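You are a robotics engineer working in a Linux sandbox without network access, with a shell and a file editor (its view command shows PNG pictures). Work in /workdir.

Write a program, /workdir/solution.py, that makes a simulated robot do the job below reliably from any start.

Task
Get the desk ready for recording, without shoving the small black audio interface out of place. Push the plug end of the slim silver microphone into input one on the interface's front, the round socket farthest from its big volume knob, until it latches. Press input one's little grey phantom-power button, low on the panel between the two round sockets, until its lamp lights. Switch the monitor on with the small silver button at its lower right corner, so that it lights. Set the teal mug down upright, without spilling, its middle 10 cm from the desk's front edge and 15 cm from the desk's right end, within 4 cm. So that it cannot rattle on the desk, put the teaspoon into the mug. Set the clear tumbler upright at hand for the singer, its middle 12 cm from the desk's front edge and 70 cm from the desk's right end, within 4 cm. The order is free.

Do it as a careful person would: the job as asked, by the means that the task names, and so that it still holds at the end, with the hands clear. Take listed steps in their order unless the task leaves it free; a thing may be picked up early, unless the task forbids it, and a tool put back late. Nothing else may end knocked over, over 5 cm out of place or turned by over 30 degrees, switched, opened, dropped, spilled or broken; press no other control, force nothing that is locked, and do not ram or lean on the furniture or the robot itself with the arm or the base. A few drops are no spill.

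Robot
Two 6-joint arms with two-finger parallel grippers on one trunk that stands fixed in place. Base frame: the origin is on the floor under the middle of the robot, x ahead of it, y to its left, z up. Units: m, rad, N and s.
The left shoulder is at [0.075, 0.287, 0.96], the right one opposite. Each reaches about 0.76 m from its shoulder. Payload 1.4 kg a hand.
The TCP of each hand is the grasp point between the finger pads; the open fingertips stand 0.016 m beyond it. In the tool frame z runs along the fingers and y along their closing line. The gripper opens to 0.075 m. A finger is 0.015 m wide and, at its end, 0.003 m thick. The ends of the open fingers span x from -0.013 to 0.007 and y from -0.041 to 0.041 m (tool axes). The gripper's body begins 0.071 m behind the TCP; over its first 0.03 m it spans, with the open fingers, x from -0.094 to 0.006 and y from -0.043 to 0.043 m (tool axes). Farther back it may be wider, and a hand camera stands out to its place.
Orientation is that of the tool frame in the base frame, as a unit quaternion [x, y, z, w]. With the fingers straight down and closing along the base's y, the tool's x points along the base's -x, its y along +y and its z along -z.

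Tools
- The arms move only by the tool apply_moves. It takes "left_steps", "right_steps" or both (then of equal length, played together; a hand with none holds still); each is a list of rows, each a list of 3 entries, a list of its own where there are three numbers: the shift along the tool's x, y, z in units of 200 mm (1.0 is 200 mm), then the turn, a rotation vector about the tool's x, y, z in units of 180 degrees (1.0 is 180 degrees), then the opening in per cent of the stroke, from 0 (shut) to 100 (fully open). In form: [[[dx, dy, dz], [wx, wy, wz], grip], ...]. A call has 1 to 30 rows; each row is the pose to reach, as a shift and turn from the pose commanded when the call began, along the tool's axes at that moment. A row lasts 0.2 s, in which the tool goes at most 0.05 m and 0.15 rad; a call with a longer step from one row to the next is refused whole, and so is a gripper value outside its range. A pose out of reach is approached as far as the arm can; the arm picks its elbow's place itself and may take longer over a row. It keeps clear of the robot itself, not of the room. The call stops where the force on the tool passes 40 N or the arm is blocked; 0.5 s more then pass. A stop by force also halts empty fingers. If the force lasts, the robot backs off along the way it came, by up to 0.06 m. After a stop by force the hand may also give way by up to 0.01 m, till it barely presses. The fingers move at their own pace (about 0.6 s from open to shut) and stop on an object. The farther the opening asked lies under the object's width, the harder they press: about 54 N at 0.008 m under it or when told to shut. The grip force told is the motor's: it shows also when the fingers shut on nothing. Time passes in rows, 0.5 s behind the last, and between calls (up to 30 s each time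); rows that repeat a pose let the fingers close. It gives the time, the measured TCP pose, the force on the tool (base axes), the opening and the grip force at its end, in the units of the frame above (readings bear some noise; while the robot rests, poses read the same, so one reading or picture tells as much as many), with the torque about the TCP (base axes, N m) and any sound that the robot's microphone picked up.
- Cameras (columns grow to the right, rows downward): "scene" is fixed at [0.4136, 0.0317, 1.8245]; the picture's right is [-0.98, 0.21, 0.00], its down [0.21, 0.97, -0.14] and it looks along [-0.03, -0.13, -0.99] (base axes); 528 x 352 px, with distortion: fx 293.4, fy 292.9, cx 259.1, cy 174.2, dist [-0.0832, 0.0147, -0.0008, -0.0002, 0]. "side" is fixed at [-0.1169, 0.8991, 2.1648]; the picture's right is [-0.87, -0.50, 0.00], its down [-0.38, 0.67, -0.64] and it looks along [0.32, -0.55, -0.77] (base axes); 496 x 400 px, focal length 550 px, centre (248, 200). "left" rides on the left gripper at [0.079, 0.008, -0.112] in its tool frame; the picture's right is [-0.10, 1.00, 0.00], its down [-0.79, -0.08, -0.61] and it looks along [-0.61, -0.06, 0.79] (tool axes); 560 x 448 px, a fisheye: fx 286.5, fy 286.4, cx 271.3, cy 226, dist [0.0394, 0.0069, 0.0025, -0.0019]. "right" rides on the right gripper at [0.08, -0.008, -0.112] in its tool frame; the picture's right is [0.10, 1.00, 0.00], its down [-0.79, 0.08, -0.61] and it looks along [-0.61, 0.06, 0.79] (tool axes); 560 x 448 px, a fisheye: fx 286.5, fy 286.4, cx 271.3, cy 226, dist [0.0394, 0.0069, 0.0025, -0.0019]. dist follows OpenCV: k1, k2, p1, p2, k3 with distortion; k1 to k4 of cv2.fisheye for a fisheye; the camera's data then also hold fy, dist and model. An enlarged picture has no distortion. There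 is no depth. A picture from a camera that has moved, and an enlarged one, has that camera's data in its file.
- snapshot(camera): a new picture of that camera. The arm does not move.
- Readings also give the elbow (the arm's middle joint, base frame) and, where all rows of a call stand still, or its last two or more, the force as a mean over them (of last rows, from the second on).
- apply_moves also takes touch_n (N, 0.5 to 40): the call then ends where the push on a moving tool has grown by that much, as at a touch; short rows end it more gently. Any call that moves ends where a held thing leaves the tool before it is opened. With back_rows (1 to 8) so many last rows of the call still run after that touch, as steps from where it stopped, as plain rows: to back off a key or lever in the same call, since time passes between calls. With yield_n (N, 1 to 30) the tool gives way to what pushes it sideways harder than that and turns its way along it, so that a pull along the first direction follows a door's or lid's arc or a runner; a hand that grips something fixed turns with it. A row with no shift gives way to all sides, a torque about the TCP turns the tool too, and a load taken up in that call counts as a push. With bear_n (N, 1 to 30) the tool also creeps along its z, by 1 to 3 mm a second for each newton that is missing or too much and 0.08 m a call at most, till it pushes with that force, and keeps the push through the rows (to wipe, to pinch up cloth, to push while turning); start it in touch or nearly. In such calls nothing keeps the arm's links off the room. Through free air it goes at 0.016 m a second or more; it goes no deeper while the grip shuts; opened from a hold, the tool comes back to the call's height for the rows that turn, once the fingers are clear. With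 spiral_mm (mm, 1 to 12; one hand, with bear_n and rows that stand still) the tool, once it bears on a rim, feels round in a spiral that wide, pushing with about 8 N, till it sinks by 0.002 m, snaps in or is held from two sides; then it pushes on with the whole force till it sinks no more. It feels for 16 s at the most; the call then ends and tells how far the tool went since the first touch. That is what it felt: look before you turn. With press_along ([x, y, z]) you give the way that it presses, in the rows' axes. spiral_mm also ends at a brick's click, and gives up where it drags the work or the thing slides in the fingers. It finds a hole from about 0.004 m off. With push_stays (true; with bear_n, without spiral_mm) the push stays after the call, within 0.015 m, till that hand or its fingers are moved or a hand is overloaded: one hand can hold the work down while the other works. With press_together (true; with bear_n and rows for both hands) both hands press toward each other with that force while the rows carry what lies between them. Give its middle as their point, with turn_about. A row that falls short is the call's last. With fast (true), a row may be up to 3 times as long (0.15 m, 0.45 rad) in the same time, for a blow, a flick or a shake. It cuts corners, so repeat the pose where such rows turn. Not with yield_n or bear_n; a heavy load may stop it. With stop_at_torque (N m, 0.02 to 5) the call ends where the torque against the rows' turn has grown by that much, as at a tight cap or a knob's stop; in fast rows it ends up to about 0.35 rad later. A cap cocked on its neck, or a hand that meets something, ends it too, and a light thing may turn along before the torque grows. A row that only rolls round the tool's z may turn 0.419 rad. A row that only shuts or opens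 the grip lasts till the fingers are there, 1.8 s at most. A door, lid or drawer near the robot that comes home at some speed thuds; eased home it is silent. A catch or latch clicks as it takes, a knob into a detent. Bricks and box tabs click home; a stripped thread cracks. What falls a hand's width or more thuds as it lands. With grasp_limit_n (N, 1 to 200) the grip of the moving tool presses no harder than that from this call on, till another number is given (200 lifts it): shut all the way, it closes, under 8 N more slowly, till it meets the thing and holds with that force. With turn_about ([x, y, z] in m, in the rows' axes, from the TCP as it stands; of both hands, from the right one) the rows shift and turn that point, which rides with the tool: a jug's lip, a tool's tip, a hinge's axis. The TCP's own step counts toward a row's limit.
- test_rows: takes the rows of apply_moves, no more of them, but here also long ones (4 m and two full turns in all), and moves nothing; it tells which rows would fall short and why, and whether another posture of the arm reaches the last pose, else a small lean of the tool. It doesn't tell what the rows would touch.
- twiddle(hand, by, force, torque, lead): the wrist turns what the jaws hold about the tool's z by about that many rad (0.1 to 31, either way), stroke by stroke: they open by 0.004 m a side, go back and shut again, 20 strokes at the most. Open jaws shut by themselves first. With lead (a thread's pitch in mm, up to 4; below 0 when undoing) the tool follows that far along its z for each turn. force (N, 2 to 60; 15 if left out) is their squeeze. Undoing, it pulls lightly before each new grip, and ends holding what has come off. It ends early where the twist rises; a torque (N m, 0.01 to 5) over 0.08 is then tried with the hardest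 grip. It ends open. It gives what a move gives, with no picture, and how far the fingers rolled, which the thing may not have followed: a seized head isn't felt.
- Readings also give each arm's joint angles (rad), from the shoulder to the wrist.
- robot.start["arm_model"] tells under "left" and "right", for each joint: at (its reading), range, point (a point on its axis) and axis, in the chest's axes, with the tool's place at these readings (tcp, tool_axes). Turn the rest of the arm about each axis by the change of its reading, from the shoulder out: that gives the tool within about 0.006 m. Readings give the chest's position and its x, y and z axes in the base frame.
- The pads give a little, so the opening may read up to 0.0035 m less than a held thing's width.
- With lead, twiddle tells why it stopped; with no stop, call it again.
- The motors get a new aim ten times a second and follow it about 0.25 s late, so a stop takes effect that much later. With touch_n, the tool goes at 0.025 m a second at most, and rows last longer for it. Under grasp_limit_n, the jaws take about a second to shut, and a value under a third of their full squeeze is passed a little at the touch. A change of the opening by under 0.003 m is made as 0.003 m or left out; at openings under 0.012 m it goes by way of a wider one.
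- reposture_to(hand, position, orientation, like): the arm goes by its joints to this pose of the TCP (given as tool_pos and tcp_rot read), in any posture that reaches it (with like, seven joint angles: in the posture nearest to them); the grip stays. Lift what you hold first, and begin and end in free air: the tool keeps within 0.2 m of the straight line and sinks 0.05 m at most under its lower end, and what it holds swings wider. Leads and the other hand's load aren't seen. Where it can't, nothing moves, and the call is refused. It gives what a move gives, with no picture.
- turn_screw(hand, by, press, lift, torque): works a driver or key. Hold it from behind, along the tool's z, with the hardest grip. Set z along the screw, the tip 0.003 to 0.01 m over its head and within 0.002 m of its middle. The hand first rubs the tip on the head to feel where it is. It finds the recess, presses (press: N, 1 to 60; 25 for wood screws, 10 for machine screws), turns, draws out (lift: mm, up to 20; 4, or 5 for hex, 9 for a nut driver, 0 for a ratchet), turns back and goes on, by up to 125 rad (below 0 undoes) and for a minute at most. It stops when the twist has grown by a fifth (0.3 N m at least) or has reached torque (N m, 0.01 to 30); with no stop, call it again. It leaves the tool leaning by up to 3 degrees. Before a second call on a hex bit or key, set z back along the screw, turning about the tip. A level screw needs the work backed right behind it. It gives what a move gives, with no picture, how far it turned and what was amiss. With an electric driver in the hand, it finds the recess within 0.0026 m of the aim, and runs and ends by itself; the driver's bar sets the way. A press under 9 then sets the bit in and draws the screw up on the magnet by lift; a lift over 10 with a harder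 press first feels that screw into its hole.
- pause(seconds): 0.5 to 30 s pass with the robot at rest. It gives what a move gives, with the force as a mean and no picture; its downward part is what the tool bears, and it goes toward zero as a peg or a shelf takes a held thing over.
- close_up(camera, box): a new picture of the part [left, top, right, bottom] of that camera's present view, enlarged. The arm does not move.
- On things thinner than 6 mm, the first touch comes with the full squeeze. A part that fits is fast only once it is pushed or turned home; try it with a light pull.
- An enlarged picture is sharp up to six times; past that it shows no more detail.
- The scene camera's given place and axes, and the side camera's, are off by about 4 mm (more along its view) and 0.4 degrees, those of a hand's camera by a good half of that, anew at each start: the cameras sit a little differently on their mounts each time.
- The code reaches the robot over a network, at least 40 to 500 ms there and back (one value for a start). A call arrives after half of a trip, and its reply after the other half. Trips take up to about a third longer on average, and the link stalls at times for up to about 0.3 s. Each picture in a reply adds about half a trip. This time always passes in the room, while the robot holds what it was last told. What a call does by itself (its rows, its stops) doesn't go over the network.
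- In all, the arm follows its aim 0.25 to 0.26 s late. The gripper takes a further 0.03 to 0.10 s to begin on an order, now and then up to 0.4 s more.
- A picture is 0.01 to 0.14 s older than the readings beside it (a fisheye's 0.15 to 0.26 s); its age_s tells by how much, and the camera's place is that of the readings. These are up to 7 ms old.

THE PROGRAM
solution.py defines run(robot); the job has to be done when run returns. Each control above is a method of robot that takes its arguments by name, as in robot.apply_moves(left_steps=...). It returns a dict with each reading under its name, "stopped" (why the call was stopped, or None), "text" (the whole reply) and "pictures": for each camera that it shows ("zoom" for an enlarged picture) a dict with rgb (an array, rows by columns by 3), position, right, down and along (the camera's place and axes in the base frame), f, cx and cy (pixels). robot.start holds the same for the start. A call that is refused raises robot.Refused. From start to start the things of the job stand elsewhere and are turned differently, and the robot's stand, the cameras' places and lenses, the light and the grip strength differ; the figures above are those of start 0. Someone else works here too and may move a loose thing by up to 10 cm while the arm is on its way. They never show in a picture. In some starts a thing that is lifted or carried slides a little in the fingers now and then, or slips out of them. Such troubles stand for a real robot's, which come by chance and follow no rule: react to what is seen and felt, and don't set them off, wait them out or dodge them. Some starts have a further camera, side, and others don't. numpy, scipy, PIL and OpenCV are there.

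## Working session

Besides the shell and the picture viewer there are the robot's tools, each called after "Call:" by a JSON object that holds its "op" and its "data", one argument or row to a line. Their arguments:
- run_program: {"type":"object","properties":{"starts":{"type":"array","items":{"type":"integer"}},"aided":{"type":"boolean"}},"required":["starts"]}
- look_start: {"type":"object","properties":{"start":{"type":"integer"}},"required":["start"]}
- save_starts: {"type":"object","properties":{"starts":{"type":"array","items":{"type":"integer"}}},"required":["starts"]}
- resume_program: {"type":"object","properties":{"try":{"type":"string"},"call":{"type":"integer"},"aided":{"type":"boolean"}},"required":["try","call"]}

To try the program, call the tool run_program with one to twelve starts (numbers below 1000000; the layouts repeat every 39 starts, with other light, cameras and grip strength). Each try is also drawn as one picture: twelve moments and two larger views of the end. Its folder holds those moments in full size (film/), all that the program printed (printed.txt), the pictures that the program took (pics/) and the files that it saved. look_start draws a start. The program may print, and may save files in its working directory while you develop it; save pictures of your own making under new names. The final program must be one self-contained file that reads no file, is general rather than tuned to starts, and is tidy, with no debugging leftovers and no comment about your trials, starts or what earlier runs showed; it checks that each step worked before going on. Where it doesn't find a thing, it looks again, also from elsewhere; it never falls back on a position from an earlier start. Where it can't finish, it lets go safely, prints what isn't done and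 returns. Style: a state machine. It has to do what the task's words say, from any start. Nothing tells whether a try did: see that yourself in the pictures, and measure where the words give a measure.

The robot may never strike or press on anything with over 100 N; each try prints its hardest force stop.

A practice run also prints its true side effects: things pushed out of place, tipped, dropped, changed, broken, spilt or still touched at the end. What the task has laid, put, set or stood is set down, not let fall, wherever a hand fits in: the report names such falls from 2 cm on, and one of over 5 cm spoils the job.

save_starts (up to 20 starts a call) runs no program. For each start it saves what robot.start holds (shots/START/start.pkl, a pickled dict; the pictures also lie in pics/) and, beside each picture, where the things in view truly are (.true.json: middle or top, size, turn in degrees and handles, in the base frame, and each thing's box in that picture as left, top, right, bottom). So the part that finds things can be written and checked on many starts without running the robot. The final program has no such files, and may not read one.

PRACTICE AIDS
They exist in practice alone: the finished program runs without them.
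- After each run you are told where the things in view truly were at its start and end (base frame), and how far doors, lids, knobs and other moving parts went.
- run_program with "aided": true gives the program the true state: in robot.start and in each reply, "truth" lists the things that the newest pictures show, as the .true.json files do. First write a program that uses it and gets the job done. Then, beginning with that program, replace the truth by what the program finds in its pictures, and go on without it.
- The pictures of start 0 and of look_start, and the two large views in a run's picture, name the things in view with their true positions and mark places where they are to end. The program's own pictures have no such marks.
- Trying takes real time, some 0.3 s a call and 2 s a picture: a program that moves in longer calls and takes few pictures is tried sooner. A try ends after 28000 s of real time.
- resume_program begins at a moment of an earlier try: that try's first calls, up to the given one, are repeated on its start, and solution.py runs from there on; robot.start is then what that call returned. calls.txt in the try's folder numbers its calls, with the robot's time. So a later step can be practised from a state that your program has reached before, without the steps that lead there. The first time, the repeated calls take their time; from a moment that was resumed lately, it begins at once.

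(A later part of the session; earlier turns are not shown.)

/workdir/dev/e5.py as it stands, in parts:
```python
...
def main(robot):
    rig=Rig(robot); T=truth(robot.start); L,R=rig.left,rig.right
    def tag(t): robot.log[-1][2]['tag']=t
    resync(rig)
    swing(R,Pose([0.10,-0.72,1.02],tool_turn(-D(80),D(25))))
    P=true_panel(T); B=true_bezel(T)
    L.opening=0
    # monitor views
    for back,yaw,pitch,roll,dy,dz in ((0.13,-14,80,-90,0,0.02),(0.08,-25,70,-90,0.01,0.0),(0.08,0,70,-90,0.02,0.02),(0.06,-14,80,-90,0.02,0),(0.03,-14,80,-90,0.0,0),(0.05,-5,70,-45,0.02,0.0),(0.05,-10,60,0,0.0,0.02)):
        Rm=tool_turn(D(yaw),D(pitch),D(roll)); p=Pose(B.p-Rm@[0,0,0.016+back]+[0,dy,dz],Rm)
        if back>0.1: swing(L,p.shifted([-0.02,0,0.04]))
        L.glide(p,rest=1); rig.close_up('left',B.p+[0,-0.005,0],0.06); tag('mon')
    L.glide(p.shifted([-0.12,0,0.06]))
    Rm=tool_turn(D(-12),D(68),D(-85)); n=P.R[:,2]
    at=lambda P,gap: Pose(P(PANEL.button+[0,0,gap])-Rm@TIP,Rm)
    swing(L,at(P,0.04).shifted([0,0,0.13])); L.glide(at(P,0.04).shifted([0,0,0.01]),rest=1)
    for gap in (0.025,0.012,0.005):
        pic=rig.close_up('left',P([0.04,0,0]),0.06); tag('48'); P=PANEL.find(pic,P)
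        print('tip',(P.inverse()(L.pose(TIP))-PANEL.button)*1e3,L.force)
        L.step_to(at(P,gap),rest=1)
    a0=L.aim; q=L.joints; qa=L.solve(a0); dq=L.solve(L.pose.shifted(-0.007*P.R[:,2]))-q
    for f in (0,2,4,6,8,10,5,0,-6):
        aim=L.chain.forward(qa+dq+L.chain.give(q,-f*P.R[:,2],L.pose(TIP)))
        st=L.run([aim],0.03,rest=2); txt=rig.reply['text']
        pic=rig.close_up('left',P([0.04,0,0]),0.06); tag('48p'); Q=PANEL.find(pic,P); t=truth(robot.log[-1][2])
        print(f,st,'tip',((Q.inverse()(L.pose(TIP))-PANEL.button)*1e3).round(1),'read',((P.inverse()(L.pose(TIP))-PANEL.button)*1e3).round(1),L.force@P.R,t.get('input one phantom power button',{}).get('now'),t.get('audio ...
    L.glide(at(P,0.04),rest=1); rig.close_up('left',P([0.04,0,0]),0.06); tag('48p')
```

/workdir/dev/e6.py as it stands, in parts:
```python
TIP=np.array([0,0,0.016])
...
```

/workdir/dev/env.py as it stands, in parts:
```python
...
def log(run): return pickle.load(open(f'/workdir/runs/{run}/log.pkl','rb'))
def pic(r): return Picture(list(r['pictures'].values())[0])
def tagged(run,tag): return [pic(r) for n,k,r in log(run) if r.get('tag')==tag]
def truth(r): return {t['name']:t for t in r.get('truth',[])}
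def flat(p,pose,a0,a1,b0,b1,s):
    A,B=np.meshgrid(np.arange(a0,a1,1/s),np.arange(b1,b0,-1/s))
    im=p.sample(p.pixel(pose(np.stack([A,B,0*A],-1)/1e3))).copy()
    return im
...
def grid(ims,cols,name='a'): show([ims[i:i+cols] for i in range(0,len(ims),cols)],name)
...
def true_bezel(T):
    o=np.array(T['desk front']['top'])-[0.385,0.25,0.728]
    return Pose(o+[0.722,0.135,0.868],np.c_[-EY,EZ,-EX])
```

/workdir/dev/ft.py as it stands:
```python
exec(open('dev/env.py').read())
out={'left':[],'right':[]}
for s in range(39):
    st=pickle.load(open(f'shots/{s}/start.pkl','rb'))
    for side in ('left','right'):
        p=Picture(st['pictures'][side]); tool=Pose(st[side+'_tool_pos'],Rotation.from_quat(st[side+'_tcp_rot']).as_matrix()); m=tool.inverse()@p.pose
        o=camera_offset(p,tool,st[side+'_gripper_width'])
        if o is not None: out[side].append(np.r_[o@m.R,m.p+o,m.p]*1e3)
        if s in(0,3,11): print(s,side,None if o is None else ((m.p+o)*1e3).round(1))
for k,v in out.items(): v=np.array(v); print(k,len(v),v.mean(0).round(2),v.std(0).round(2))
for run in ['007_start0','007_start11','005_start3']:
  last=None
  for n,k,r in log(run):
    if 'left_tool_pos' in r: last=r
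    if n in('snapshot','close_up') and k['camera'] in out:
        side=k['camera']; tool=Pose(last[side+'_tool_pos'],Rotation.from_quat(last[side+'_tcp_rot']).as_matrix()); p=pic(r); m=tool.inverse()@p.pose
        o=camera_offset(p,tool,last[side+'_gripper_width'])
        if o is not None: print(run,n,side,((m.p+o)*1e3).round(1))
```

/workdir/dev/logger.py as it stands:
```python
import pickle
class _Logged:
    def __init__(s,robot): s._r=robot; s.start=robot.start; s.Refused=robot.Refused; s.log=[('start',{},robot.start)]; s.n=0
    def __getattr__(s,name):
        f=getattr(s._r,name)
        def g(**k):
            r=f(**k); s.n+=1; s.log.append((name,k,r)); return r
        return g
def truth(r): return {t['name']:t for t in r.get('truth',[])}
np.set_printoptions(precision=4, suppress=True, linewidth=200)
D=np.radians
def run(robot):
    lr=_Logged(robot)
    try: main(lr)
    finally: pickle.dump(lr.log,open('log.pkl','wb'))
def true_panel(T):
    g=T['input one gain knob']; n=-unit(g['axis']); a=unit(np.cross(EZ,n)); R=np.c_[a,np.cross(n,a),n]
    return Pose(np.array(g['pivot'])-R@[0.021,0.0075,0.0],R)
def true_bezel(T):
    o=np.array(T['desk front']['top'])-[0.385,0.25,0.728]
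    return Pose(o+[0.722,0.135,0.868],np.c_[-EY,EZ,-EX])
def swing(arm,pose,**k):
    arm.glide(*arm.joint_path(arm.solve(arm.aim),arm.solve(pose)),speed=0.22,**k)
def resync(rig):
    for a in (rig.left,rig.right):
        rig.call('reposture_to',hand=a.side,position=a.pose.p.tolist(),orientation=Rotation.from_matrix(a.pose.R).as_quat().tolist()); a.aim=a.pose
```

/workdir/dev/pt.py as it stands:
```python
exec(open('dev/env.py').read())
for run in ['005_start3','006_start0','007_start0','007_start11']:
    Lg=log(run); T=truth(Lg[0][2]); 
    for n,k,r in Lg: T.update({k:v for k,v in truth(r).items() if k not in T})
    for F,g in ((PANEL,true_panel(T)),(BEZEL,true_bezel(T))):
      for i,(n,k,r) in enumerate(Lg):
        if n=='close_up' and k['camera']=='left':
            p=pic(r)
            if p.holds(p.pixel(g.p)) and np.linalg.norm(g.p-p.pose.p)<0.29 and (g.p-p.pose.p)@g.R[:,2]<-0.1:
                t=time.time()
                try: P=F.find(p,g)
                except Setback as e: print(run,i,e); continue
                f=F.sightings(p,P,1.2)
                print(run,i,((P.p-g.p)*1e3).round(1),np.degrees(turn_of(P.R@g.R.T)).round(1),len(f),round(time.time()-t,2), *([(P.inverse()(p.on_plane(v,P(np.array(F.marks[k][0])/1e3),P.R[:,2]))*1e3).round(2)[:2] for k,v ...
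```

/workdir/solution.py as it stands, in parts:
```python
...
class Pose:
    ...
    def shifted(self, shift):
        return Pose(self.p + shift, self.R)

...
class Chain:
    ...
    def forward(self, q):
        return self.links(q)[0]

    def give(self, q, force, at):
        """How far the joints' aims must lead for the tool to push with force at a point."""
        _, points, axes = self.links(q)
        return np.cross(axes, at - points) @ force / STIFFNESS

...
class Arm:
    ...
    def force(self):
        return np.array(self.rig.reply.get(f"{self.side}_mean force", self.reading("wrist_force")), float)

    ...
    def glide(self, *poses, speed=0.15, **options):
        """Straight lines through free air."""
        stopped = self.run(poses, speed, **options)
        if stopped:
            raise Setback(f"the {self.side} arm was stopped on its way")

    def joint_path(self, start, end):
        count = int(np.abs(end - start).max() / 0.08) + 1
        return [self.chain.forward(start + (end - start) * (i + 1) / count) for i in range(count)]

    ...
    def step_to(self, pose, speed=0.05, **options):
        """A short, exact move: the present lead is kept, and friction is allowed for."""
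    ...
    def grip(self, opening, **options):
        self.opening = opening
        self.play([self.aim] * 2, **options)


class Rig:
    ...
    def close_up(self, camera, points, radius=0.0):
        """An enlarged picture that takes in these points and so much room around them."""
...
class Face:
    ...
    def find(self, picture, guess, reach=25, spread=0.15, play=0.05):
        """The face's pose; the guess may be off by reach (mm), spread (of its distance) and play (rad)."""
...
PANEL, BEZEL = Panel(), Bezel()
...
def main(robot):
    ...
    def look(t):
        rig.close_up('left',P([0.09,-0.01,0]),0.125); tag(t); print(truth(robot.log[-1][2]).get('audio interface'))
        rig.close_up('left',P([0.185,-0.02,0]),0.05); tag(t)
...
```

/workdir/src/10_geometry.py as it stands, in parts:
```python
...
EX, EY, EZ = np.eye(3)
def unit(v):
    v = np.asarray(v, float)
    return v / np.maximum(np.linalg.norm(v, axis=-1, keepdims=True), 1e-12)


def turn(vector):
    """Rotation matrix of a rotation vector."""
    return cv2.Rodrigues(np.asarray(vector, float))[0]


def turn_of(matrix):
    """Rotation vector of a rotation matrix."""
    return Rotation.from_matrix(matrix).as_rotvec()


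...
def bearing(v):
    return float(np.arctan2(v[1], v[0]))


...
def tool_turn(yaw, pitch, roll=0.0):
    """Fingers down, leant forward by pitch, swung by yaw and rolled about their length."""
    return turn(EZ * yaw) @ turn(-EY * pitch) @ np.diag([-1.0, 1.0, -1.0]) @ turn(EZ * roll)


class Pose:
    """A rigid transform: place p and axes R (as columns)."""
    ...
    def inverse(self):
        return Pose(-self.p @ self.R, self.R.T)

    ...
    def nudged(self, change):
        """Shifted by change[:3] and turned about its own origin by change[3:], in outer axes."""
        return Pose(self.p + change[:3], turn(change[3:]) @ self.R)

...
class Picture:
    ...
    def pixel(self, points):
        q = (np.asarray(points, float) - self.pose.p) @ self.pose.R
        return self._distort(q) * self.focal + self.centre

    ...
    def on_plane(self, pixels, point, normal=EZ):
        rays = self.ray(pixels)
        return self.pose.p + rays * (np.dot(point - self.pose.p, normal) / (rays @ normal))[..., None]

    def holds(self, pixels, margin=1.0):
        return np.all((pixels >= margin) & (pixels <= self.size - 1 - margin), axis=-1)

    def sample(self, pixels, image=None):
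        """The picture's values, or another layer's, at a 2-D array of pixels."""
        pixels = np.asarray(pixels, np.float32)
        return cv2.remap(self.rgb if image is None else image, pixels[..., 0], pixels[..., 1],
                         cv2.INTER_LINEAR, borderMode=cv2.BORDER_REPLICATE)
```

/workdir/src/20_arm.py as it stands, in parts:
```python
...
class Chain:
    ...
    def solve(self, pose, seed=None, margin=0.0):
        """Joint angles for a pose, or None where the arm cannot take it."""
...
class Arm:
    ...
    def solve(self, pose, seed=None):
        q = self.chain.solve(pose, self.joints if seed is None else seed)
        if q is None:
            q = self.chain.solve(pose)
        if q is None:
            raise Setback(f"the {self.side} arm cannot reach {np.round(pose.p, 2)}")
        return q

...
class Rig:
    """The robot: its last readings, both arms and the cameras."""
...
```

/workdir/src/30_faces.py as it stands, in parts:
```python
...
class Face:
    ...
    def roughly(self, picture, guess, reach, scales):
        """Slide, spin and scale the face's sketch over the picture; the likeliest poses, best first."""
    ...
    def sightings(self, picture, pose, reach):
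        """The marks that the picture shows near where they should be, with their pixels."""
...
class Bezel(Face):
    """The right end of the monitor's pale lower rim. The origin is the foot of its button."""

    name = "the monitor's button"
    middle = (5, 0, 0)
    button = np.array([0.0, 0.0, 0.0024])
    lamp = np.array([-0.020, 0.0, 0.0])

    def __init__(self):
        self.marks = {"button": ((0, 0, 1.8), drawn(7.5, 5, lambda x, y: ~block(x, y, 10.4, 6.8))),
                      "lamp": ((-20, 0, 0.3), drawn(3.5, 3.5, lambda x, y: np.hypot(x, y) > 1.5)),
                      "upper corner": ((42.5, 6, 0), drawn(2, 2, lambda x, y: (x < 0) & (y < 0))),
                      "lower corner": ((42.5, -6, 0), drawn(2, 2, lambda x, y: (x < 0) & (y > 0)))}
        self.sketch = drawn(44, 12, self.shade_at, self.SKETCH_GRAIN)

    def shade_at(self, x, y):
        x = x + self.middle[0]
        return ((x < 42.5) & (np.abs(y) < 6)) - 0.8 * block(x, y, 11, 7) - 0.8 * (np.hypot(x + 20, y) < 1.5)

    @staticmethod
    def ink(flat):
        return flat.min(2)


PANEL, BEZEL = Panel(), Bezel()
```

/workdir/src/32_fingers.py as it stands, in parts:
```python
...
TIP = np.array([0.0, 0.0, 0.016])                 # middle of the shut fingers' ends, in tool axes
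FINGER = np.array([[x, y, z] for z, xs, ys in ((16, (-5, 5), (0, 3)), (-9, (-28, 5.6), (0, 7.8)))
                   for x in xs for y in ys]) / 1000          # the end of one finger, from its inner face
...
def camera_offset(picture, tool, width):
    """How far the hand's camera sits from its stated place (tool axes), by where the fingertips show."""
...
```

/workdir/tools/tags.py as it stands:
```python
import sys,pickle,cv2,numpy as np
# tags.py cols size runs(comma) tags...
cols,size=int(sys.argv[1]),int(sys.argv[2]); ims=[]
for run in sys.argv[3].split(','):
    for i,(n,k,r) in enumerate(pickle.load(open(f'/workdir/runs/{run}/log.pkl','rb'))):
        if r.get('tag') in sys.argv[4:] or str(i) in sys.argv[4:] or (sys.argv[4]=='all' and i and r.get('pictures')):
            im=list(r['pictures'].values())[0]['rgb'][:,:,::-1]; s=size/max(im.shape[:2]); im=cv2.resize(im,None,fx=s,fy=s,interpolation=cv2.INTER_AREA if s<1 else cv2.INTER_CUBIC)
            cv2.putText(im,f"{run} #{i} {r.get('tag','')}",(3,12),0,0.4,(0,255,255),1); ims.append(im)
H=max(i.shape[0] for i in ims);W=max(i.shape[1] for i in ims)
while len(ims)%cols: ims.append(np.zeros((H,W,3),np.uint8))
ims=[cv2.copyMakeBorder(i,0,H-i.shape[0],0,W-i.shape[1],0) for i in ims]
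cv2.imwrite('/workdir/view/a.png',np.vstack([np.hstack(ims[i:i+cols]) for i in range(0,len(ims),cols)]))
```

View /workdir/view/a.png

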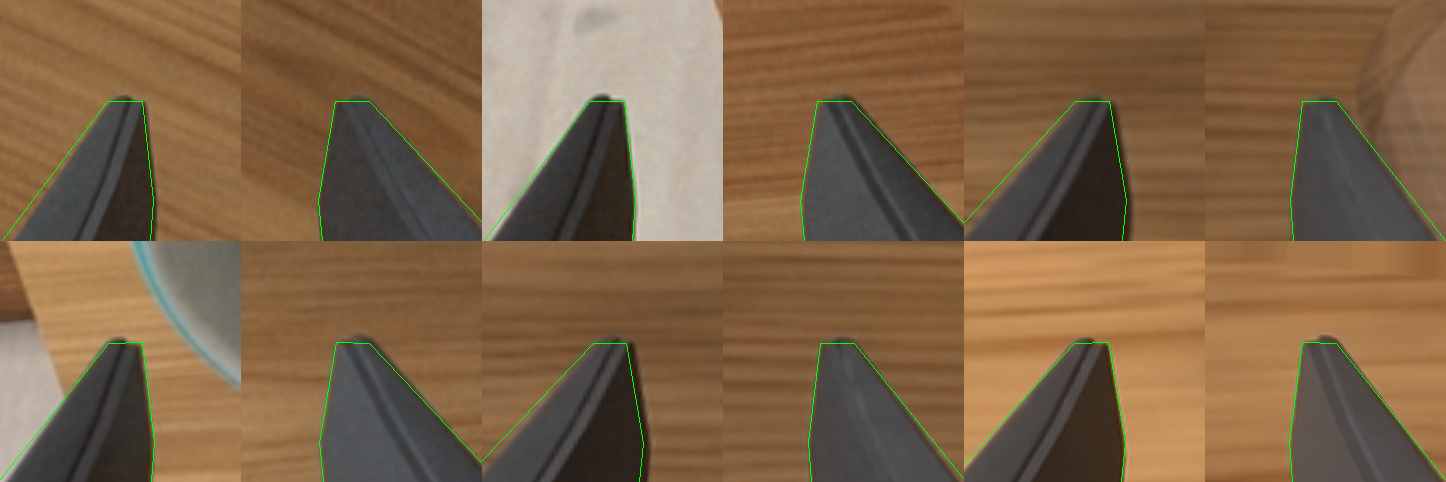

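```bash
cd /workdir && sed -i 's/(-9, (-28, 5.6), (0, 7.8))/(-9, (-28, 5.2), (0.4, 7.6))/; s/(16, (-5, 5), (0, 3))/(16, (-5, 4.5), (0.4, 3.3))/' src/32_fingers.py && python dev/ft.py | grep -v 00 && cat > dev/mon.py <<'E'
exec(open('dev/env.py').read())
ims=[];V=[]
for run in ['008_start0','007_start0']:
    Lg=log(run); T=truth(Lg[0][2]); G=true_bezel(T)
    for p in tagged(run,'mon'):
        P=next(BEZEL.roughly(p,G,25,[0.93,1,1.07])); f=BEZEL.sightings(p,P,4); print(list(f)); V.append((p,f))
        im=flat(p,P,-50,55,-15,15,6)
        for k,v in f.items(): q=P.inverse()(p.on_plane(v,P.p,P.R[:,2]))*1e3; cv2.circle(im,(int((q[0]+50)*6),int((15-q[1])*6)),2,(255,0,0))
        ims.append(im)
grid(ims,2)
names=list(BEZEL.marks); X0=np.array([BEZEL.marks[k][0] for k in names],float)/1e3
def F(x):
    X=X0+x[:12].reshape(4,3); r=[]
    for v,(p,f) in enumerate(V):
        c=x[12+6*v:][:6]; Q=G.nudged(c); idx=[j for j,k in enumerate(names) if k in f]
        r+=[((p.pixel(Q(X[idx]))-np.array([f[names[j]] for j in idx]))/0.3).ravel(),c[:3]/0.003,c[3:]/0.015]
    return np.concatenate(r)
x=least_squares(F,np.zeros(12+6*len(V)),x_scale=1e-3,loss='soft_l1').x
X=X0+x[:12].reshape(4,3); print(np.round((X-X[0])*1e3,2),np.abs(F(x)).max()); print(x[12:].reshape(-1,6)*np.r_[[1e3]*3,[57.3]*3])
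E
python dev/mon.py
```

```text
0 left None
0 right None
3 left [  78.2    6.4 -112.3]
3 right [  81.4   -7.4 -113.1]
11 left [  78.5    7.  -115.5]
11 right None
left 28 [   0.61    0.11    0.65   78.94    8.24 -111.35   79.48    7.68 -111.8 ] [1.95 1.61 2.3  1.84 1.76 2.02 0.8  0.82 0.17]
right 21 [  -0.1    -0.22    1.31   78.98   -7.8  -111.73   79.62   -7.76 -112.9 ] [1.62 1.23 2.72 1.94 1.21 2.32 0.65 0.76 0.22]
['button', 'lamp', 'upper corner', 'lower corner']
['button', 'lamp', 'upper corner', 'lower corner']
['button', 'lamp', 'upper corner', 'lower corner']
['button', 'lamp', 'upper corner', 'lower corner']
['button', 'lamp', 'upper corner', 'lower corner']
['button', 'lamp', 'upper corner', 'lower corner']
['button', 'lamp', 'upper corner', 'lower corner']
['button', 'lamp', 'upper corner', 'lower corner']
['button', 'lamp', 'upper corner', 'lower corner']
[[  0.     0.     0.  ]
 [-22.54  -0.89  -6.18]
 [ 41.39   5.89   6.27]
 [ 41.25  -6.1    6.57]] 1.2344242899918831
[[-0.0524  1.6375 -1.525  -0.0649  0.0981 -0.0771]
 [ 0.1459  1.4043 -0.3691  0.224   0.0783  0.5177]
 [-0.4642 -1.3927 -0.1196  0.1523  0.7056  0.2882]
 [ 0.6149  1.3472 -0.6096  0.0041 -0.0203  0.0661]
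 [ 0.2861 -1.7502  0.5509 -0.0958 -0.1725 -0.1728]
 [-0.5566 -0.4823  1.7392 -0.0671 -0.1305 -0.7799]
 [ 0.1975 -0.5644  3.3977  0.005  -0.5349  0.3284]
 [-0.2154  1.5672 -1.5183 -0.0719  0.0617 -0.054 ]
 [-0.0053 -1.7526 -0.4935 -0.0778 -0.0097 -0.2187]]
```

View /workdir/view/a.png

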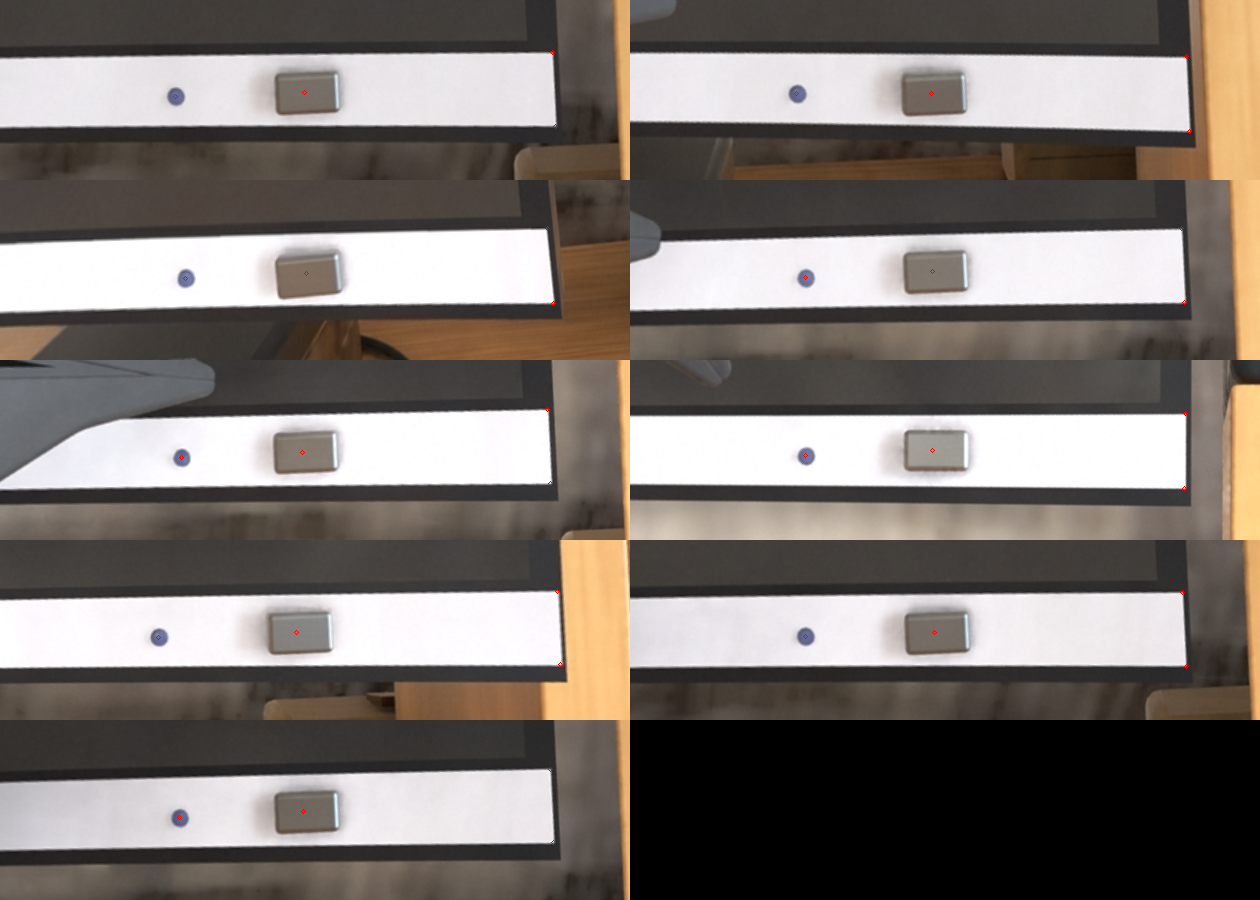

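```bash
cd /workdir && python - <<'E'
s=open('src/30_faces.py').read()
s=s.replace("((0, 0, 1.8),","((0, 0, 1.7),").replace("((-20, 0, 0.3),","((-23.3, -0.8, 0),").replace("((42.5, 6, 0),","((41.76, 5.9, 0),").replace("((42.5, -6, 0),","((41.76, -6.1, 0),").replace("(x < 42.5)","(x < 42)").replace("x + 20, y)","x + 23, y + 1)").replace("[-0.020, 0.0, 0.0]","[-0.0233, -0.0008, 0.0]").replace("np.array([0.0, 0.0, 0.0024])","np.array([0.0, 0.0, 0.0028])")
open('src/30_faces.py','w').write(s)
for f in ('dev/env.py','dev/logger.py'):
    s=open(f).read(); s=s.replace("np.c_[-EY,EZ,-EX])","turn(-EZ*0.195)@np.c_[-EY,EZ,-EX])"); open(f,'w').write(s)
E
python dev/pt.py | grep 007; python tools/tags.py 4 370 007_start0,007_start11 mic_top mug tum spoon
```

```text
007_start0 39 [ 1.1 -0.1 -4.6] [-1.1  0.7  0.1] 15 0.15
007_start0 31 [ 2.6  3.2 -6.3] [-0.1  0.8 -0.3] 4 0.07 [ 0.02 -0.01] [-23.31  -0.79] [41.75  5.93] [41.76 -6.13]
007_start0 34 [ 3.1 -0.1 -5.3] [-0.1  0.6 -0.3] 4 0.06 [-0.01  0.01] [-23.29  -0.81] [41.78  5.9 ] [41.75 -6.1 ]
007_start11 39 [ 3.  -3.6 -7.1] [ 0.   0.4 -1.3] 15 0.15
007_start11 31 [ 4.  -0.5 -5.7] [ 1.4  0.  -1.1] 4 0.07 [ 0.01 -0.01] [-23.31  -0.79] [41.75  5.92] [41.76 -6.12]
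007_start11 34 [ 4.5 -3.1 -4.8] [ 1.4 -0.3 -1.2] 4 0.07 [-0.03 -0.01] [-23.28  -0.8 ] [41.78  5.89] [41.75 -6.09]
```

View /workdir/view/a.png

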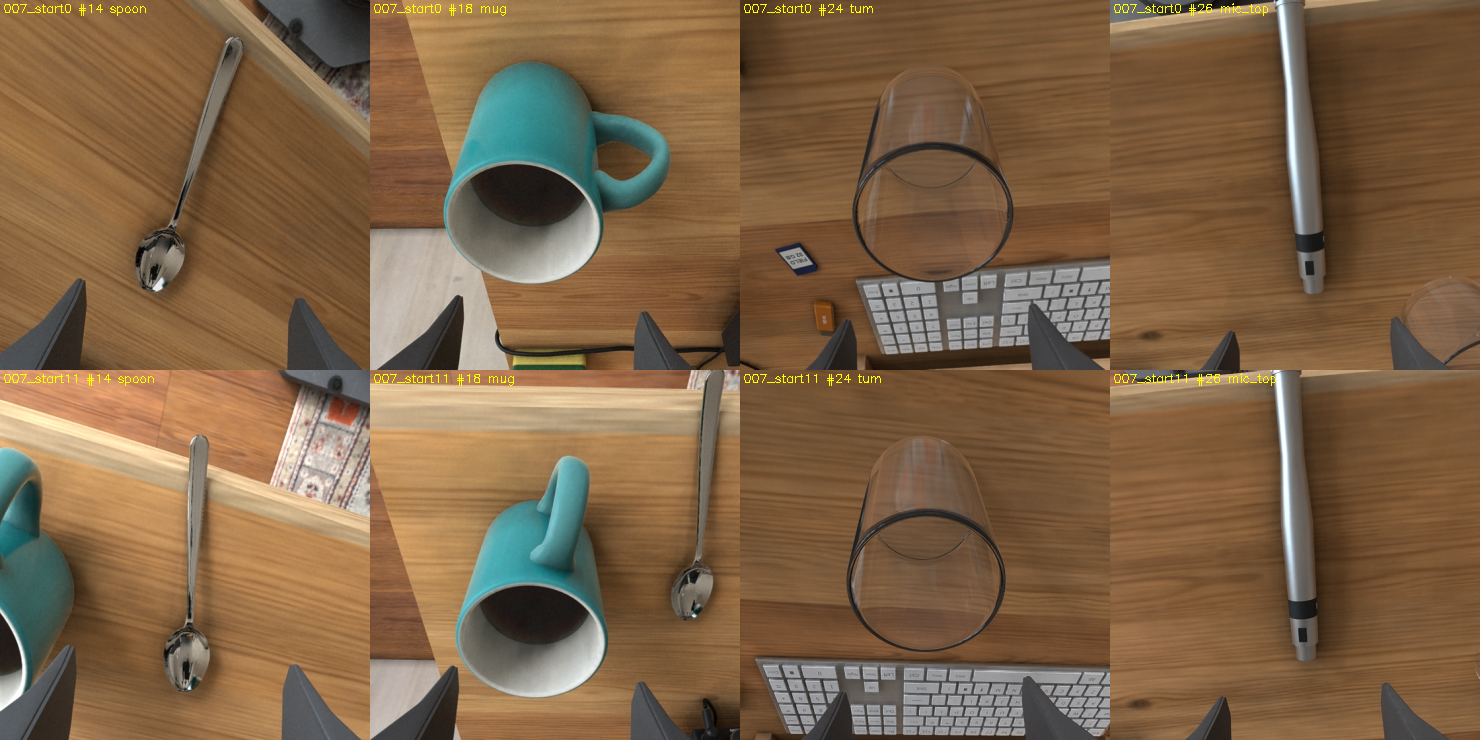

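```bash
cd /workdir && cat > src/34_outlines.py <<'E'


# ---------------------------------------------------------------- things known by their outlines
# An edge is (points, way across it, what changes that way), in the thing's own axes.

ANY = np.zeros(3)
BRIGHTER, WARMER, LESS_TEAL = np.eye(3)


def tints(rgb):
    """Brightness, orange as against grey, and red as against blue-green."""
    rgb = rgb.astype(np.float32)
    red, green, blue = np.moveaxis(rgb, -1, 0)
    total = red + green + blue + 45
    return np.stack([np.log(total), 4 * (red - blue) / total, 2 * (2 * red - green - blue) / total], -1)


def trace(picture, guess, edges_of, play, reaches):
    """Pull a thing's edges onto those in the picture.

    play holds how far the guess may be off along and about the thing's own axes; reaches (m) how far
    edges are sought in each round. Gives the pose and the share of the edges that lie on the picture's.
    """
    layers = cv2.GaussianBlur(tints(picture.rgb), (0, 0), 0.7)
    pose, share, play = guess, 0.0, np.asarray(play, float)
    for reach in reaches:
        edges = edges_of(pose.inverse()(picture.pose.p))
        points = np.vstack([line for line, _, _ in edges])
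        along = np.vstack([unit(np.gradient(line, axis=0)) for line, _, _ in edges])
        across = np.vstack([np.broadcast_to(way, line.shape) for line, way, _ in edges])
        sense = np.vstack([np.broadcast_to(change, line.shape) for line, _, change in edges])
        pixels = picture.pixel(pose(points))
        tangent = unit(picture.pixel(pose(points + 1e-4 * along)) - pixels)
        normal = tangent[:, ::-1] * [1, -1]
        normal *= np.sign(np.sum(normal * (picture.pixel(pose(points + 1e-4 * across)) - pixels), 1))[:, None]
        per_m = picture.focal[0] / np.median(np.linalg.norm(pose(points) - picture.pose.p, axis=1))
        span = max(int(reach * per_m), 3)
        steps = np.arange(-span - 1, span + 2)
        line = pixels[:, None] + normal[:, None] * steps[:, None]
        profile = sum(picture.sample(line + side * tangent[:, None], layers) for side in (-3, -1.5, 0, 1.5, 3)) / 5
        slope = profile[:, 2:] - profile[:, :-2]
        strength = np.where(sense.any(1)[:, None], np.einsum("nsc,nc->ns", slope, sense), np.linalg.norm(slope, axis=2))
        best = np.argmax(strength * (1 - 0.4 * (steps[1:-1] / span) ** 2), 1).clip(1, 2 * span - 1)
        before, peak, after = (strength[np.arange(len(best)), best + k] for k in (-1, 0, 1))
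        offset = best - span + np.clip(0.5 * (before - after) / np.minimum(before - 2 * peak + after, -1e-6), -1, 1)
        seen = picture.holds(pixels, 2)
        use = seen & (peak > 0.04)
        if use.sum() < 12:
            return guess, 0.0
        found, blur = pixels + normal * offset[:, None], max(0.5, span / 6)

        def placed(change):
            return guess @ Pose(change[:3], turn(change[3:]))

        def misses(scaled):
            off = np.sum((picture.pixel(placed(scaled * play)(points[use])) - found[use]) * normal[use], 1)
            return np.r_[np.sign(off) * np.sqrt(np.log1p((off / blur) ** 2)) / 2, scaled]

        now = guess.inverse() @ pose
        pose = placed(least_squares(misses, np.r_[now.p, turn_of(now.R)] / play, max_nfev=15).x * play)
        off = np.abs(np.sum((picture.pixel(pose(points)) - found) * normal, 1))
        share = np.sum(use & (off < max(1.0, 0.0005 * per_m))) / max(seen.sum(), 0.6 * len(seen))
    return pose, share


def arc(radius, first, last, count):
    """Points of a circle about the z axis, and their outward directions."""
    angles = np.linspace(first, last, count)
    out = np.stack([np.cos(angles), np.sin(angles), 0 * angles], 1)
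    return out * radius, out


def flanks(eye, heights, radii):
    """The two lines where a body of revolution about z turns away from the eye."""
    distance = np.hypot(eye[0], eye[1])
    slope = np.gradient(radii, heights)
    half = np.arccos(np.clip((radii + slope * (eye[2] - heights)) / distance, -1, 1))
    for side in (-1, 1):
        angles = bearing(eye) + side * half
        out = np.stack([np.cos(angles), np.sin(angles), 0 * angles], 1)
        yield out * radii[:, None] + np.outer(heights, EZ), out


# The microphone's z axis runs from the end of its plug back to its head; x points to its latch slot.
MIC_LENGTH, MIC_RADIUS = 0.160, 0.010


def mic_edges(eye):
    edges, facing_eye = [], bearing(eye)
    for first, last in ((0.014, 0.031), (0.046, 0.086), (0.090, 0.116), (0.120, 0.145)):
        heights = np.arange(first, last, 0.002)
        radii = np.interp(heights, [0.088, 0.118], [MIC_RADIUS, 0.0066])
        edges += [(line, out, ANY) for line, out in flanks(eye, heights, radii)]
    ring = arc(MIC_RADIUS, facing_eye - 1.0, facing_eye + 1.0, 16)[0]
    edges += [(ring + 0.032 * EZ, -EZ, BRIGHTER), (ring + 0.044 * EZ, EZ, BRIGHTER)]
    for side in (-1, 1):
        edges.append((np.linspace([0.01, side * 0.003, 0.018], [0.01, side * 0.003, 0.024], 8), side * EY, BRIGHTER))
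        edges.append((np.linspace([0.01, -0.002, 0.021 + side * 0.005], [0.01, 0.002, 0.021 + side * 0.005], 5),
                      side * EZ, BRIGHTER))
    return edges
E
cat >> dev/env.py <<'E'
def overlay(p,pose,edges_of,im=None,k=1):
    im=(p.rgb.copy() if k==1 else cv2.resize(p.rgb,None,fx=k,fy=k,interpolation=cv2.INTER_CUBIC)) if im is None else im
    for line,_,_ in edges_of(pose.inverse()(p.pose.p)):
        for q in p.pixel(pose(line)):
            if np.all(np.abs(q)<5000): cv2.circle(im,tuple(np.round(((q+0.5)*k-0.5)).astype(int)),1,(0,255,0),-1)
    return im
def tool_of(r,side): return Pose(r[side+'_tool_pos'],Rotation.from_quat(r[side+'_tcp_rot']).as_matrix())
def withtool(run,side):
    last=None
    for i,(n,k,r) in enumerate(log(run)):
        if 'left_tool_pos' in r: last=r
        if n in('snapshot','close_up') and k['camera']==side: yield i,r.get('tag'),pic(r),tool_of(last,side),last[side+'_gripper_width']
E
cat >> dev/logger.py <<'E'
def true_mic(T):
    return Pose(np.array(T['condenser microphone']['centre'])+[0.08,0,0],np.c_[EZ,EY,-EX])
E
tail -2 dev/logger.py >> dev/env.py
cat > dev/mt.py <<'E'
exec(open('dev/env.py').read())
ims=[]
for run,sel in (('007_start0',[26]),('007_start11',[26]),('006_start0',[76,81,89,95])):
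    T=truth(log(run)[0][2]); G=true_mic(T)
    for i,tag,p,tool,w in withtool(run,'left'):
        if i not in sel: continue
        if i>=89: G=tool@Pose([0,0,0],tool_turn(0,D(35)).T)@Pose([0.06,0,-0.009],np.c_[EZ,EY,-EX])
        t=time.time(); M,sh=trace(p,G,mic_edges,[0.005,0.005,0.005,0.05,0.05,0.2],[0.006,0.004,0.002,0.001,0.001])
        d=G.inverse()@M; print(run,i,(d.p*1e3).round(1),np.degrees(turn_of(d.R)).round(1),round(sh,2),round(time.time()-t,2))
        ims.append(overlay(p,M,mic_edges))
grid([cv2.resize(i,(500,500)) for i in ims],3)
E
python dev/mt.py
```

```text
007_start0 26 [-5.1  2.7 -0.6] [-0.3 -0.2 -8.7] 1.0 0.04
007_start11 26 [-7.7 -1.   0.1] [-1.2 -1.4 -7.9] 1.0 0.03
006_start0 76 [-5.1  2.9 -3.4] [-0.2  0.9 -9.3] 0.96 0.04
006_start0 81 [-4.4  2.4 -3.6] [-0.1  0.8 -9.9] 0.95 0.03
006_start0 89 [-4.6  1.9 -1.8] [ -0.1   0.5 -10.4] 0.92 0.04
006_start0 95 [-4.   2.2 -1.3] [ -0.    0.2 -10. ] 0.92 0.04
```

View /workdir/view/a.png

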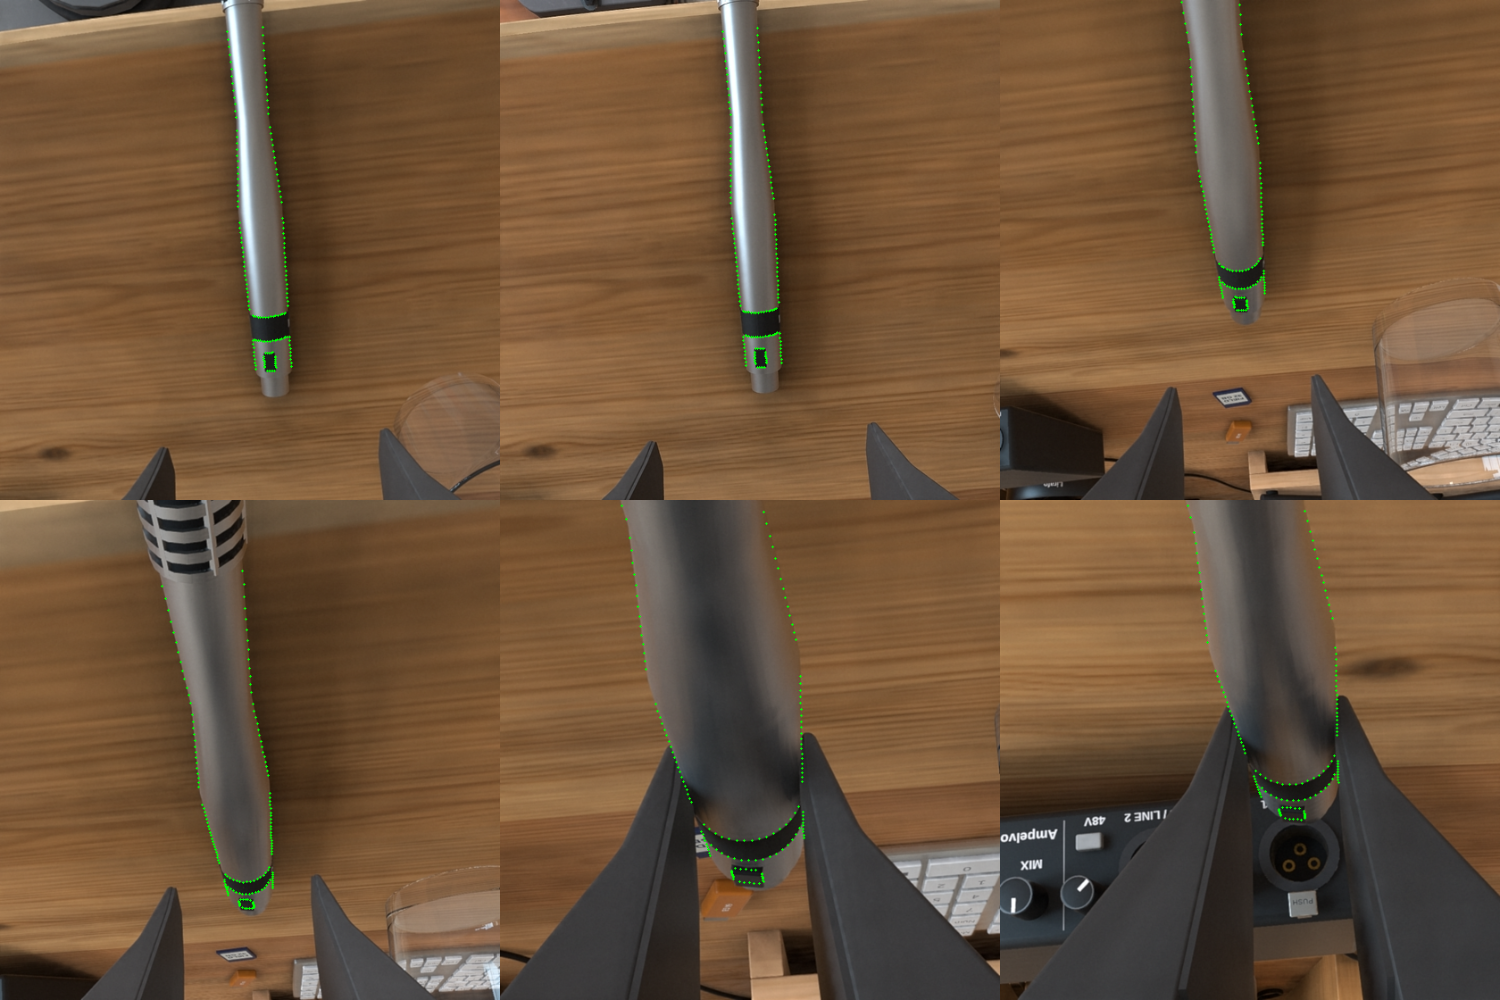

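```bash
cd /workdir && cat > dev/reach2.py <<'E'
exec(open('dev/env.py').read())
st=pickle.load(open('shots/0/start.pkl','rb'))
class RB: start=st
rig=Rig(RB); L,R=rig.left,rig.right
print(L.chain.low,L.chain.high)
def ok(a,p):
    q=a.chain.solve(p,margin=0.03)
    if q is None: q=a.chain.solve(p,np.array([a.chain.rest[0],1.0,2.0,-0.5,1.57,1.5*a.sign]),margin=0.03)
    return q
for ox,oy in((-0.05,-0.0),(-0.05,0.05),(0,0),(0,-0.05),(0.05,0.05),(0.05,-0.05),(0.1,0)):
    o=np.array([ox,oy,0]); print(ox,oy)
    for yaw in (35,50,65):
        print('  hold',yaw,[p for p in range(20,65,5) if ok(R,Pose(o+[0.535,-0.005,0.775]-tool_turn(D(yaw),D(p))@TIP,tool_turn(D(yaw),D(p)))) is not None][:1],end='')
    for yaw in(-10,5):
      print('  48',yaw,[p for p in range(55,90,5) if ok(L,Pose(o+[0.48,0.0,0.741]-tool_turn(D(yaw),D(p),D(-90))@[0,0.03,0.016],tool_turn(D(yaw),D(p),D(-90)))) is not None],end='')
    print('\n  ins',[p for p in range(20,50,5) if ok(L,Pose(o+[0.43,0.02,0.758],tool_turn(D(10),D(p)))) is not None],[p for p in range(20,50,5) if ok(L,Pose(o+[0.352,0.2,0.746],tool_turn(D(0),D(p)))) is not None])
print(tool_turn(0,D(70),D(-90)))
E
python dev/reach2.py; python - <<'E'
exec(open('/workdir/dev/env.py').read())
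for n,k,r in log('008_start0'):
    if 'heard' in r.get('text',''): print({k:v for k,v in r.items() if k not in('truth','text','pictures')})
E
```

```text
[-2.5831 -1.5359  0.0349 -1.5359  0.0349 -2.0595] [3.0194 2.0595 3.0543 1.5359 3.1067 2.0595]
-0.05 -0.0
  hold 35 [20]  hold 50 [20]  hold 65 [20]  48 -10 [55, 60, 65, 70]  48 5 [75, 80]
  ins [20, 25, 30, 35, 40, 45] [20, 25, 30, 35, 40, 45]
-0.05 0.05
  hold 35 [20]  hold 50 [20]  hold 65 [20]  48 -10 [55, 60, 65, 70]  48 5 [70, 75]
  ins [20, 25, 30, 35, 40, 45] [20, 25, 30, 35, 40, 45]
0 0
  hold 35 [20]  hold 50 [20]  hold 65 [20]  48 -10 [55, 60, 65, 70, 75]  48 5 [70, 75, 80]
  ins [20, 25, 30, 35, 40, 45] [20, 25, 30, 35, 40, 45]
0 -0.05
  hold 35 [20]  hold 50 [20]  hold 65 [20]  48 -10 [55, 60, 65, 70, 75, 80]  48 5 [75, 80, 85]
  ins [20, 25, 30, 35, 40, 45] [20, 25, 30, 35, 40, 45]
0.05 0.05
  hold 35 [35]  hold 50 [35]  hold 65 [35]  48 -10 [55, 60, 65, 70, 75]  48 5 [55, 60, 65, 70, 75, 80]
  ins [20, 25, 30, 35, 40, 45] [20, 25, 30, 35, 40, 45]
0.05 -0.05
  hold 35 [25]  hold 50 [25]  hold 65 [25]  48 -10 [55, 60, 65, 70, 75, 80, 85]  48 5 [70, 75, 80, 85]
  ins [20, 25, 30, 35, 40, 45] [20, 25, 30, 35, 40, 45]
0.1 0
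  hold 35 [40]  hold 50 [40]  hold 65 [45]  48 -10 [55, 60, 65, 70, 75, 80, 85]  48 5 [55, 60, 65, 70, 75, 80, 85]
  ins [20, 25, 30, 35, 40, 45] [20, 25, 30, 35, 40, 45]
[[-0.     -0.342   0.9397]
 [-1.      0.      0.    ]
 [-0.     -0.9397 -0.342 ]]
{'stopped': None, 'time': 45.3, 'left_tool_pos': [0.472, 0.0117, 0.7611], 'left_tcp_rot': [-0.497, 0.666, -0.412, 0.374], 'left_wrist_force': [-2.2, 1.3, 2.5], 'left_mean force': [-2.48, 1.01, 2.62], 'left_moment': [-0.01, 0.02, -0.02], 'left_gripper_width': 0.0, 'left_gripper_force': 38.6, 'left_joint angles': [0.672, 0.974, 0.0, 2.244, -1.211, 2.012, 1.67], 'left_elbow': [0.246, 0.1511, 1.1081], 'right_tool_pos': [0.0991, -0.7181, 1.0229], 'right_tcp_rot': [0.626, 0.749, -0.14, 0.163], 'right_wrist_force': [0.4, 2.5, -1.3], 'right_mean force': [0.08, 2.64, -1.1], 'right_moment': [0.03, 0.05, 0.02], 'right_gripper_width': 0.0749, 'right_gripper_force': 0.1, 'right_joint angles': [-1.482, 0.358, 0.0, 1.244, 1.107, 1.539, -0.082], 'right_elbow': [0.0699, -0.412, 1.2071], "left joints allow a turn about the tool's z of": [3.665, -0.349], 'chest position': [0.0, 0.0, 0.9601], 'chest axes': [[1.0, 0.0, 0.0], [0.0, 1.0, 0.0], [0.0, 0.0, 1.0]], 'heard': 'click'}
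```

```bash
cd /workdir && cat > dev/e7.py <<'E'
def heard(rig): return rig.reply.get('heard','')
def calibrate(rig,arm):
    pic=rig.close_up(arm.side,arm.pose([[0.005,-0.04,0.013],[0.005,0.04,0.013]]),0.016)
    o=camera_offset(pic,arm.pose,arm.width); print(arm.side,'cam',None if o is None else o*1e3)
    if o is not None: arm.mount=arm.mount.shifted(o)
def lean(arm,q,force,at,speed=0.04,**k):
    aim=arm.chain.forward(np.clip(q+arm.chain.give(arm.joints,force,at),arm.chain.low,arm.chain.high))
    return arm.run(arm.joint_path(arm.solve(arm.aim),arm.solve(aim)),speed,spin=0.25,rest=2,**k)
def hold(rig,P,N):
    R=rig.right; R.opening=0
    spot=P([0.035,0.0215,-0.055])
    for pitch in range(30,60,5):
        Rm=tool_turn(D(62),D(pitch)); p=Pose(spot-Rm@TIP,Rm)
        if R.chain.solve(p.shifted([0.01,0.01,0.03]),margin=0.05) is not None: break
    swing(R,p.shifted([0,0,0.12])); R.glide(p.shifted([0,0,0.03]),p.shifted([0,0,0.02]),speed=0.08,rest=1)
    lead=R.lead(); f0=R.force; print('hold pitch',pitch,'lead',lead,f0)
    for f in (3,5,8,12,N,N):
        now=R.pose; tip=now(TIP); want=Pose(np.r_[spot[:2],tip[2]-(0.012 if f<10 else 0.002)]-Rm@TIP,Rm) if f<10 else now
        st=lean(R,R.solve(want)+lead,-f*EZ,tip); print(f,st,(R.pose(TIP)-spot)*1e3,R.force-f0,np.degrees(R.pose.gap(p)[1]).round(1),heard(rig))
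def main(robot):
    rig=Rig(robot); T=truth(robot.start); L,R=rig.left,rig.right
    def tag(t): robot.log[-1][2]['tag']=t
    resync(rig)
    for a in (L,R): swing(a,Pose([0.10,a.sign*0.72,1.02],tool_turn(a.sign*D(80),D(25)))); calibrate(rig,a); tag('cal')
    P=true_panel(T)
    hold(rig,P,16)
    P=Pose(P.p-[0.003,0,0.0205],turn(turn_of(np.c_[P.R[:,0],EZ,np.cross(P.R[:,0],EZ)])))
    L.opening=0.055; tip=np.array([0,0.055/2+0.0015,0.016])
    Rm=tool_turn(bearing(-P.R[:,2])-D(14),D(65),D(-90))
    at=lambda P,gap: Pose(P(PANEL.button+[0,0,gap])-Rm@tip,Rm)
    swing(L,at(P,0.04).shifted([0,0,0.13])); L.glide(at(P,0.04).shifted([0,0,0.015]),rest=1)
    for gap in (0.02,0.010,0.004):
        pic=rig.close_up('left',P([0.04,0,0]),0.06); tag('48'); P=PANEL.find(pic,P)
        print('tip',(P.inverse()(L.pose(tip))-PANEL.button)*1e3,L.force,R.force)
        L.step_to(at(P,gap),rest=1)
    q=L.solve(at(P,-0.001))+L.lead(); f0=L.force
    for f in (0,2,4,6,8):
        st=lean(L,q,-f*P.R[:,2],L.pose(tip)); h=heard(rig)
        pic=rig.close_up('left',P([0.04,0,0]),0.06); tag('48p'); Q=PANEL.find(pic,P); t=truth(robot.log[-1][2])
        print(f,st,'tip',((Q.inverse()(L.pose(tip))-PANEL.button)*1e3).round(1),'read',((P.inverse()(L.pose(tip))-PANEL.button)*1e3).round(1),(L.force-f0)@P.R,t.get('input one phantom power button',{}).get('now'),t.get('audio interface',{}).get('centre'),h)
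    lean(L,q,0*EZ,L.pose(tip)); print(heard(rig))
    L.glide(at(P,0.03).shifted([0,0,0.01]),speed=0.05,rest=1); print(heard(rig)); rig.close_up('left',P([0.04,0,0]),0.06); tag('48p')
    L.glide(at(P,0.06).shifted([0,0,0.13]))
    # mic
    M=true_mic(T); L.opening=0.045
    H=Pose([0,0,0],tool_turn(0,D(35)).T)@Pose([0.06,0,-0.008],np.c_[EZ,EY,-EX])
    def grasp(M):
        Rm=tool_turn(bearing(-M.R[:,2]),D(35)); return Pose(M([0,0,0.06])+[0,0,0.008],Rm)
    swing(L,grasp(M).shifted([0,0,0.13])); L.glide(grasp(M).shifted([0,0,0.05]),rest=1)
    for dz in (0.022,0.0):
        pic=rig.close_up('left',M([[0,0,0.0],[0,0,0.14]]),0.025); tag('mic'); M,sh=trace(pic,M,mic_edges,[0.008,0.008,0.008,0.05,0.05,0.2],[0.012,0.006,0.003,0.0015,0.001]); print('mic',M.p,sh)
        L.step_to(grasp(M).shifted([0,0,dz]),rest=1)
    print('miss',(L.pose.p-grasp(M).p)*1e3)
    L.grip(0); print(L.width)
    L.glide(L.aim.shifted([0,0,0.04]),speed=0.06,rest=1)
    pic=rig.close_up('left',(L.pose@H)([[0,0,0.0],[0,0,0.12]]),0.03); tag('mic'); M,sh=trace(pic,L.pose@H,mic_edges,[0.004,0.001,0.004,0.01,0.04,0.2],[0.005,0.003,0.0015,0.001,0.001]); d=H.inverse()@L.pose.inverse()@M; print('in hand',d.p*1e3,np.degrees(turn_of(d.R)),sh); H=L.pose.inverse()@M
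    seat=lambda P,gap: P@Pose([0,0,gap],np.c_[EY,-EX,EZ])
    L.glide((seat(P,0.05)@H.inverse()).shifted([0,0,0.03]),(seat(P,0.035)@H.inverse()).shifted([0,0,0.005]),speed=0.1,rest=1)
    def measure(P,H):
        pic=rig.close_up('left',np.r_[P([[0.095,0,0],[-0.02,0.02,0]]),(L.pose@H)([[0,0,0.11]])],0.012); tag('ins')
        P=PANEL.find(pic,P,reach=15,spread=0.07,play=0.03); M,sh=trace(pic,L.pose@H,mic_edges,[0.002,0.001,0.002,0.01,0.02,0.1],[0.002,0.001,0.001]); d=seat(P,0).inverse()@M
        print('  rel up,left,out',(d.p*1e3).round(2),np.degrees(turn_of(d.R)).round(1),round(sh,2),L.force@P.R,truth(robot.log[-1][2]).get('audio interface',{}).get('centre'))
        return P,L.pose.inverse()@M
    for gap in (0.02,0.012,0.007,0.003,None):
        P,H=measure(P,H)
        if gap: L.step_to(seat(P,gap)@H.inverse(),rest=1)
E
cat src/*.py dev/logger.py dev/e7.py > solution.py
```

```text
(no output)
```

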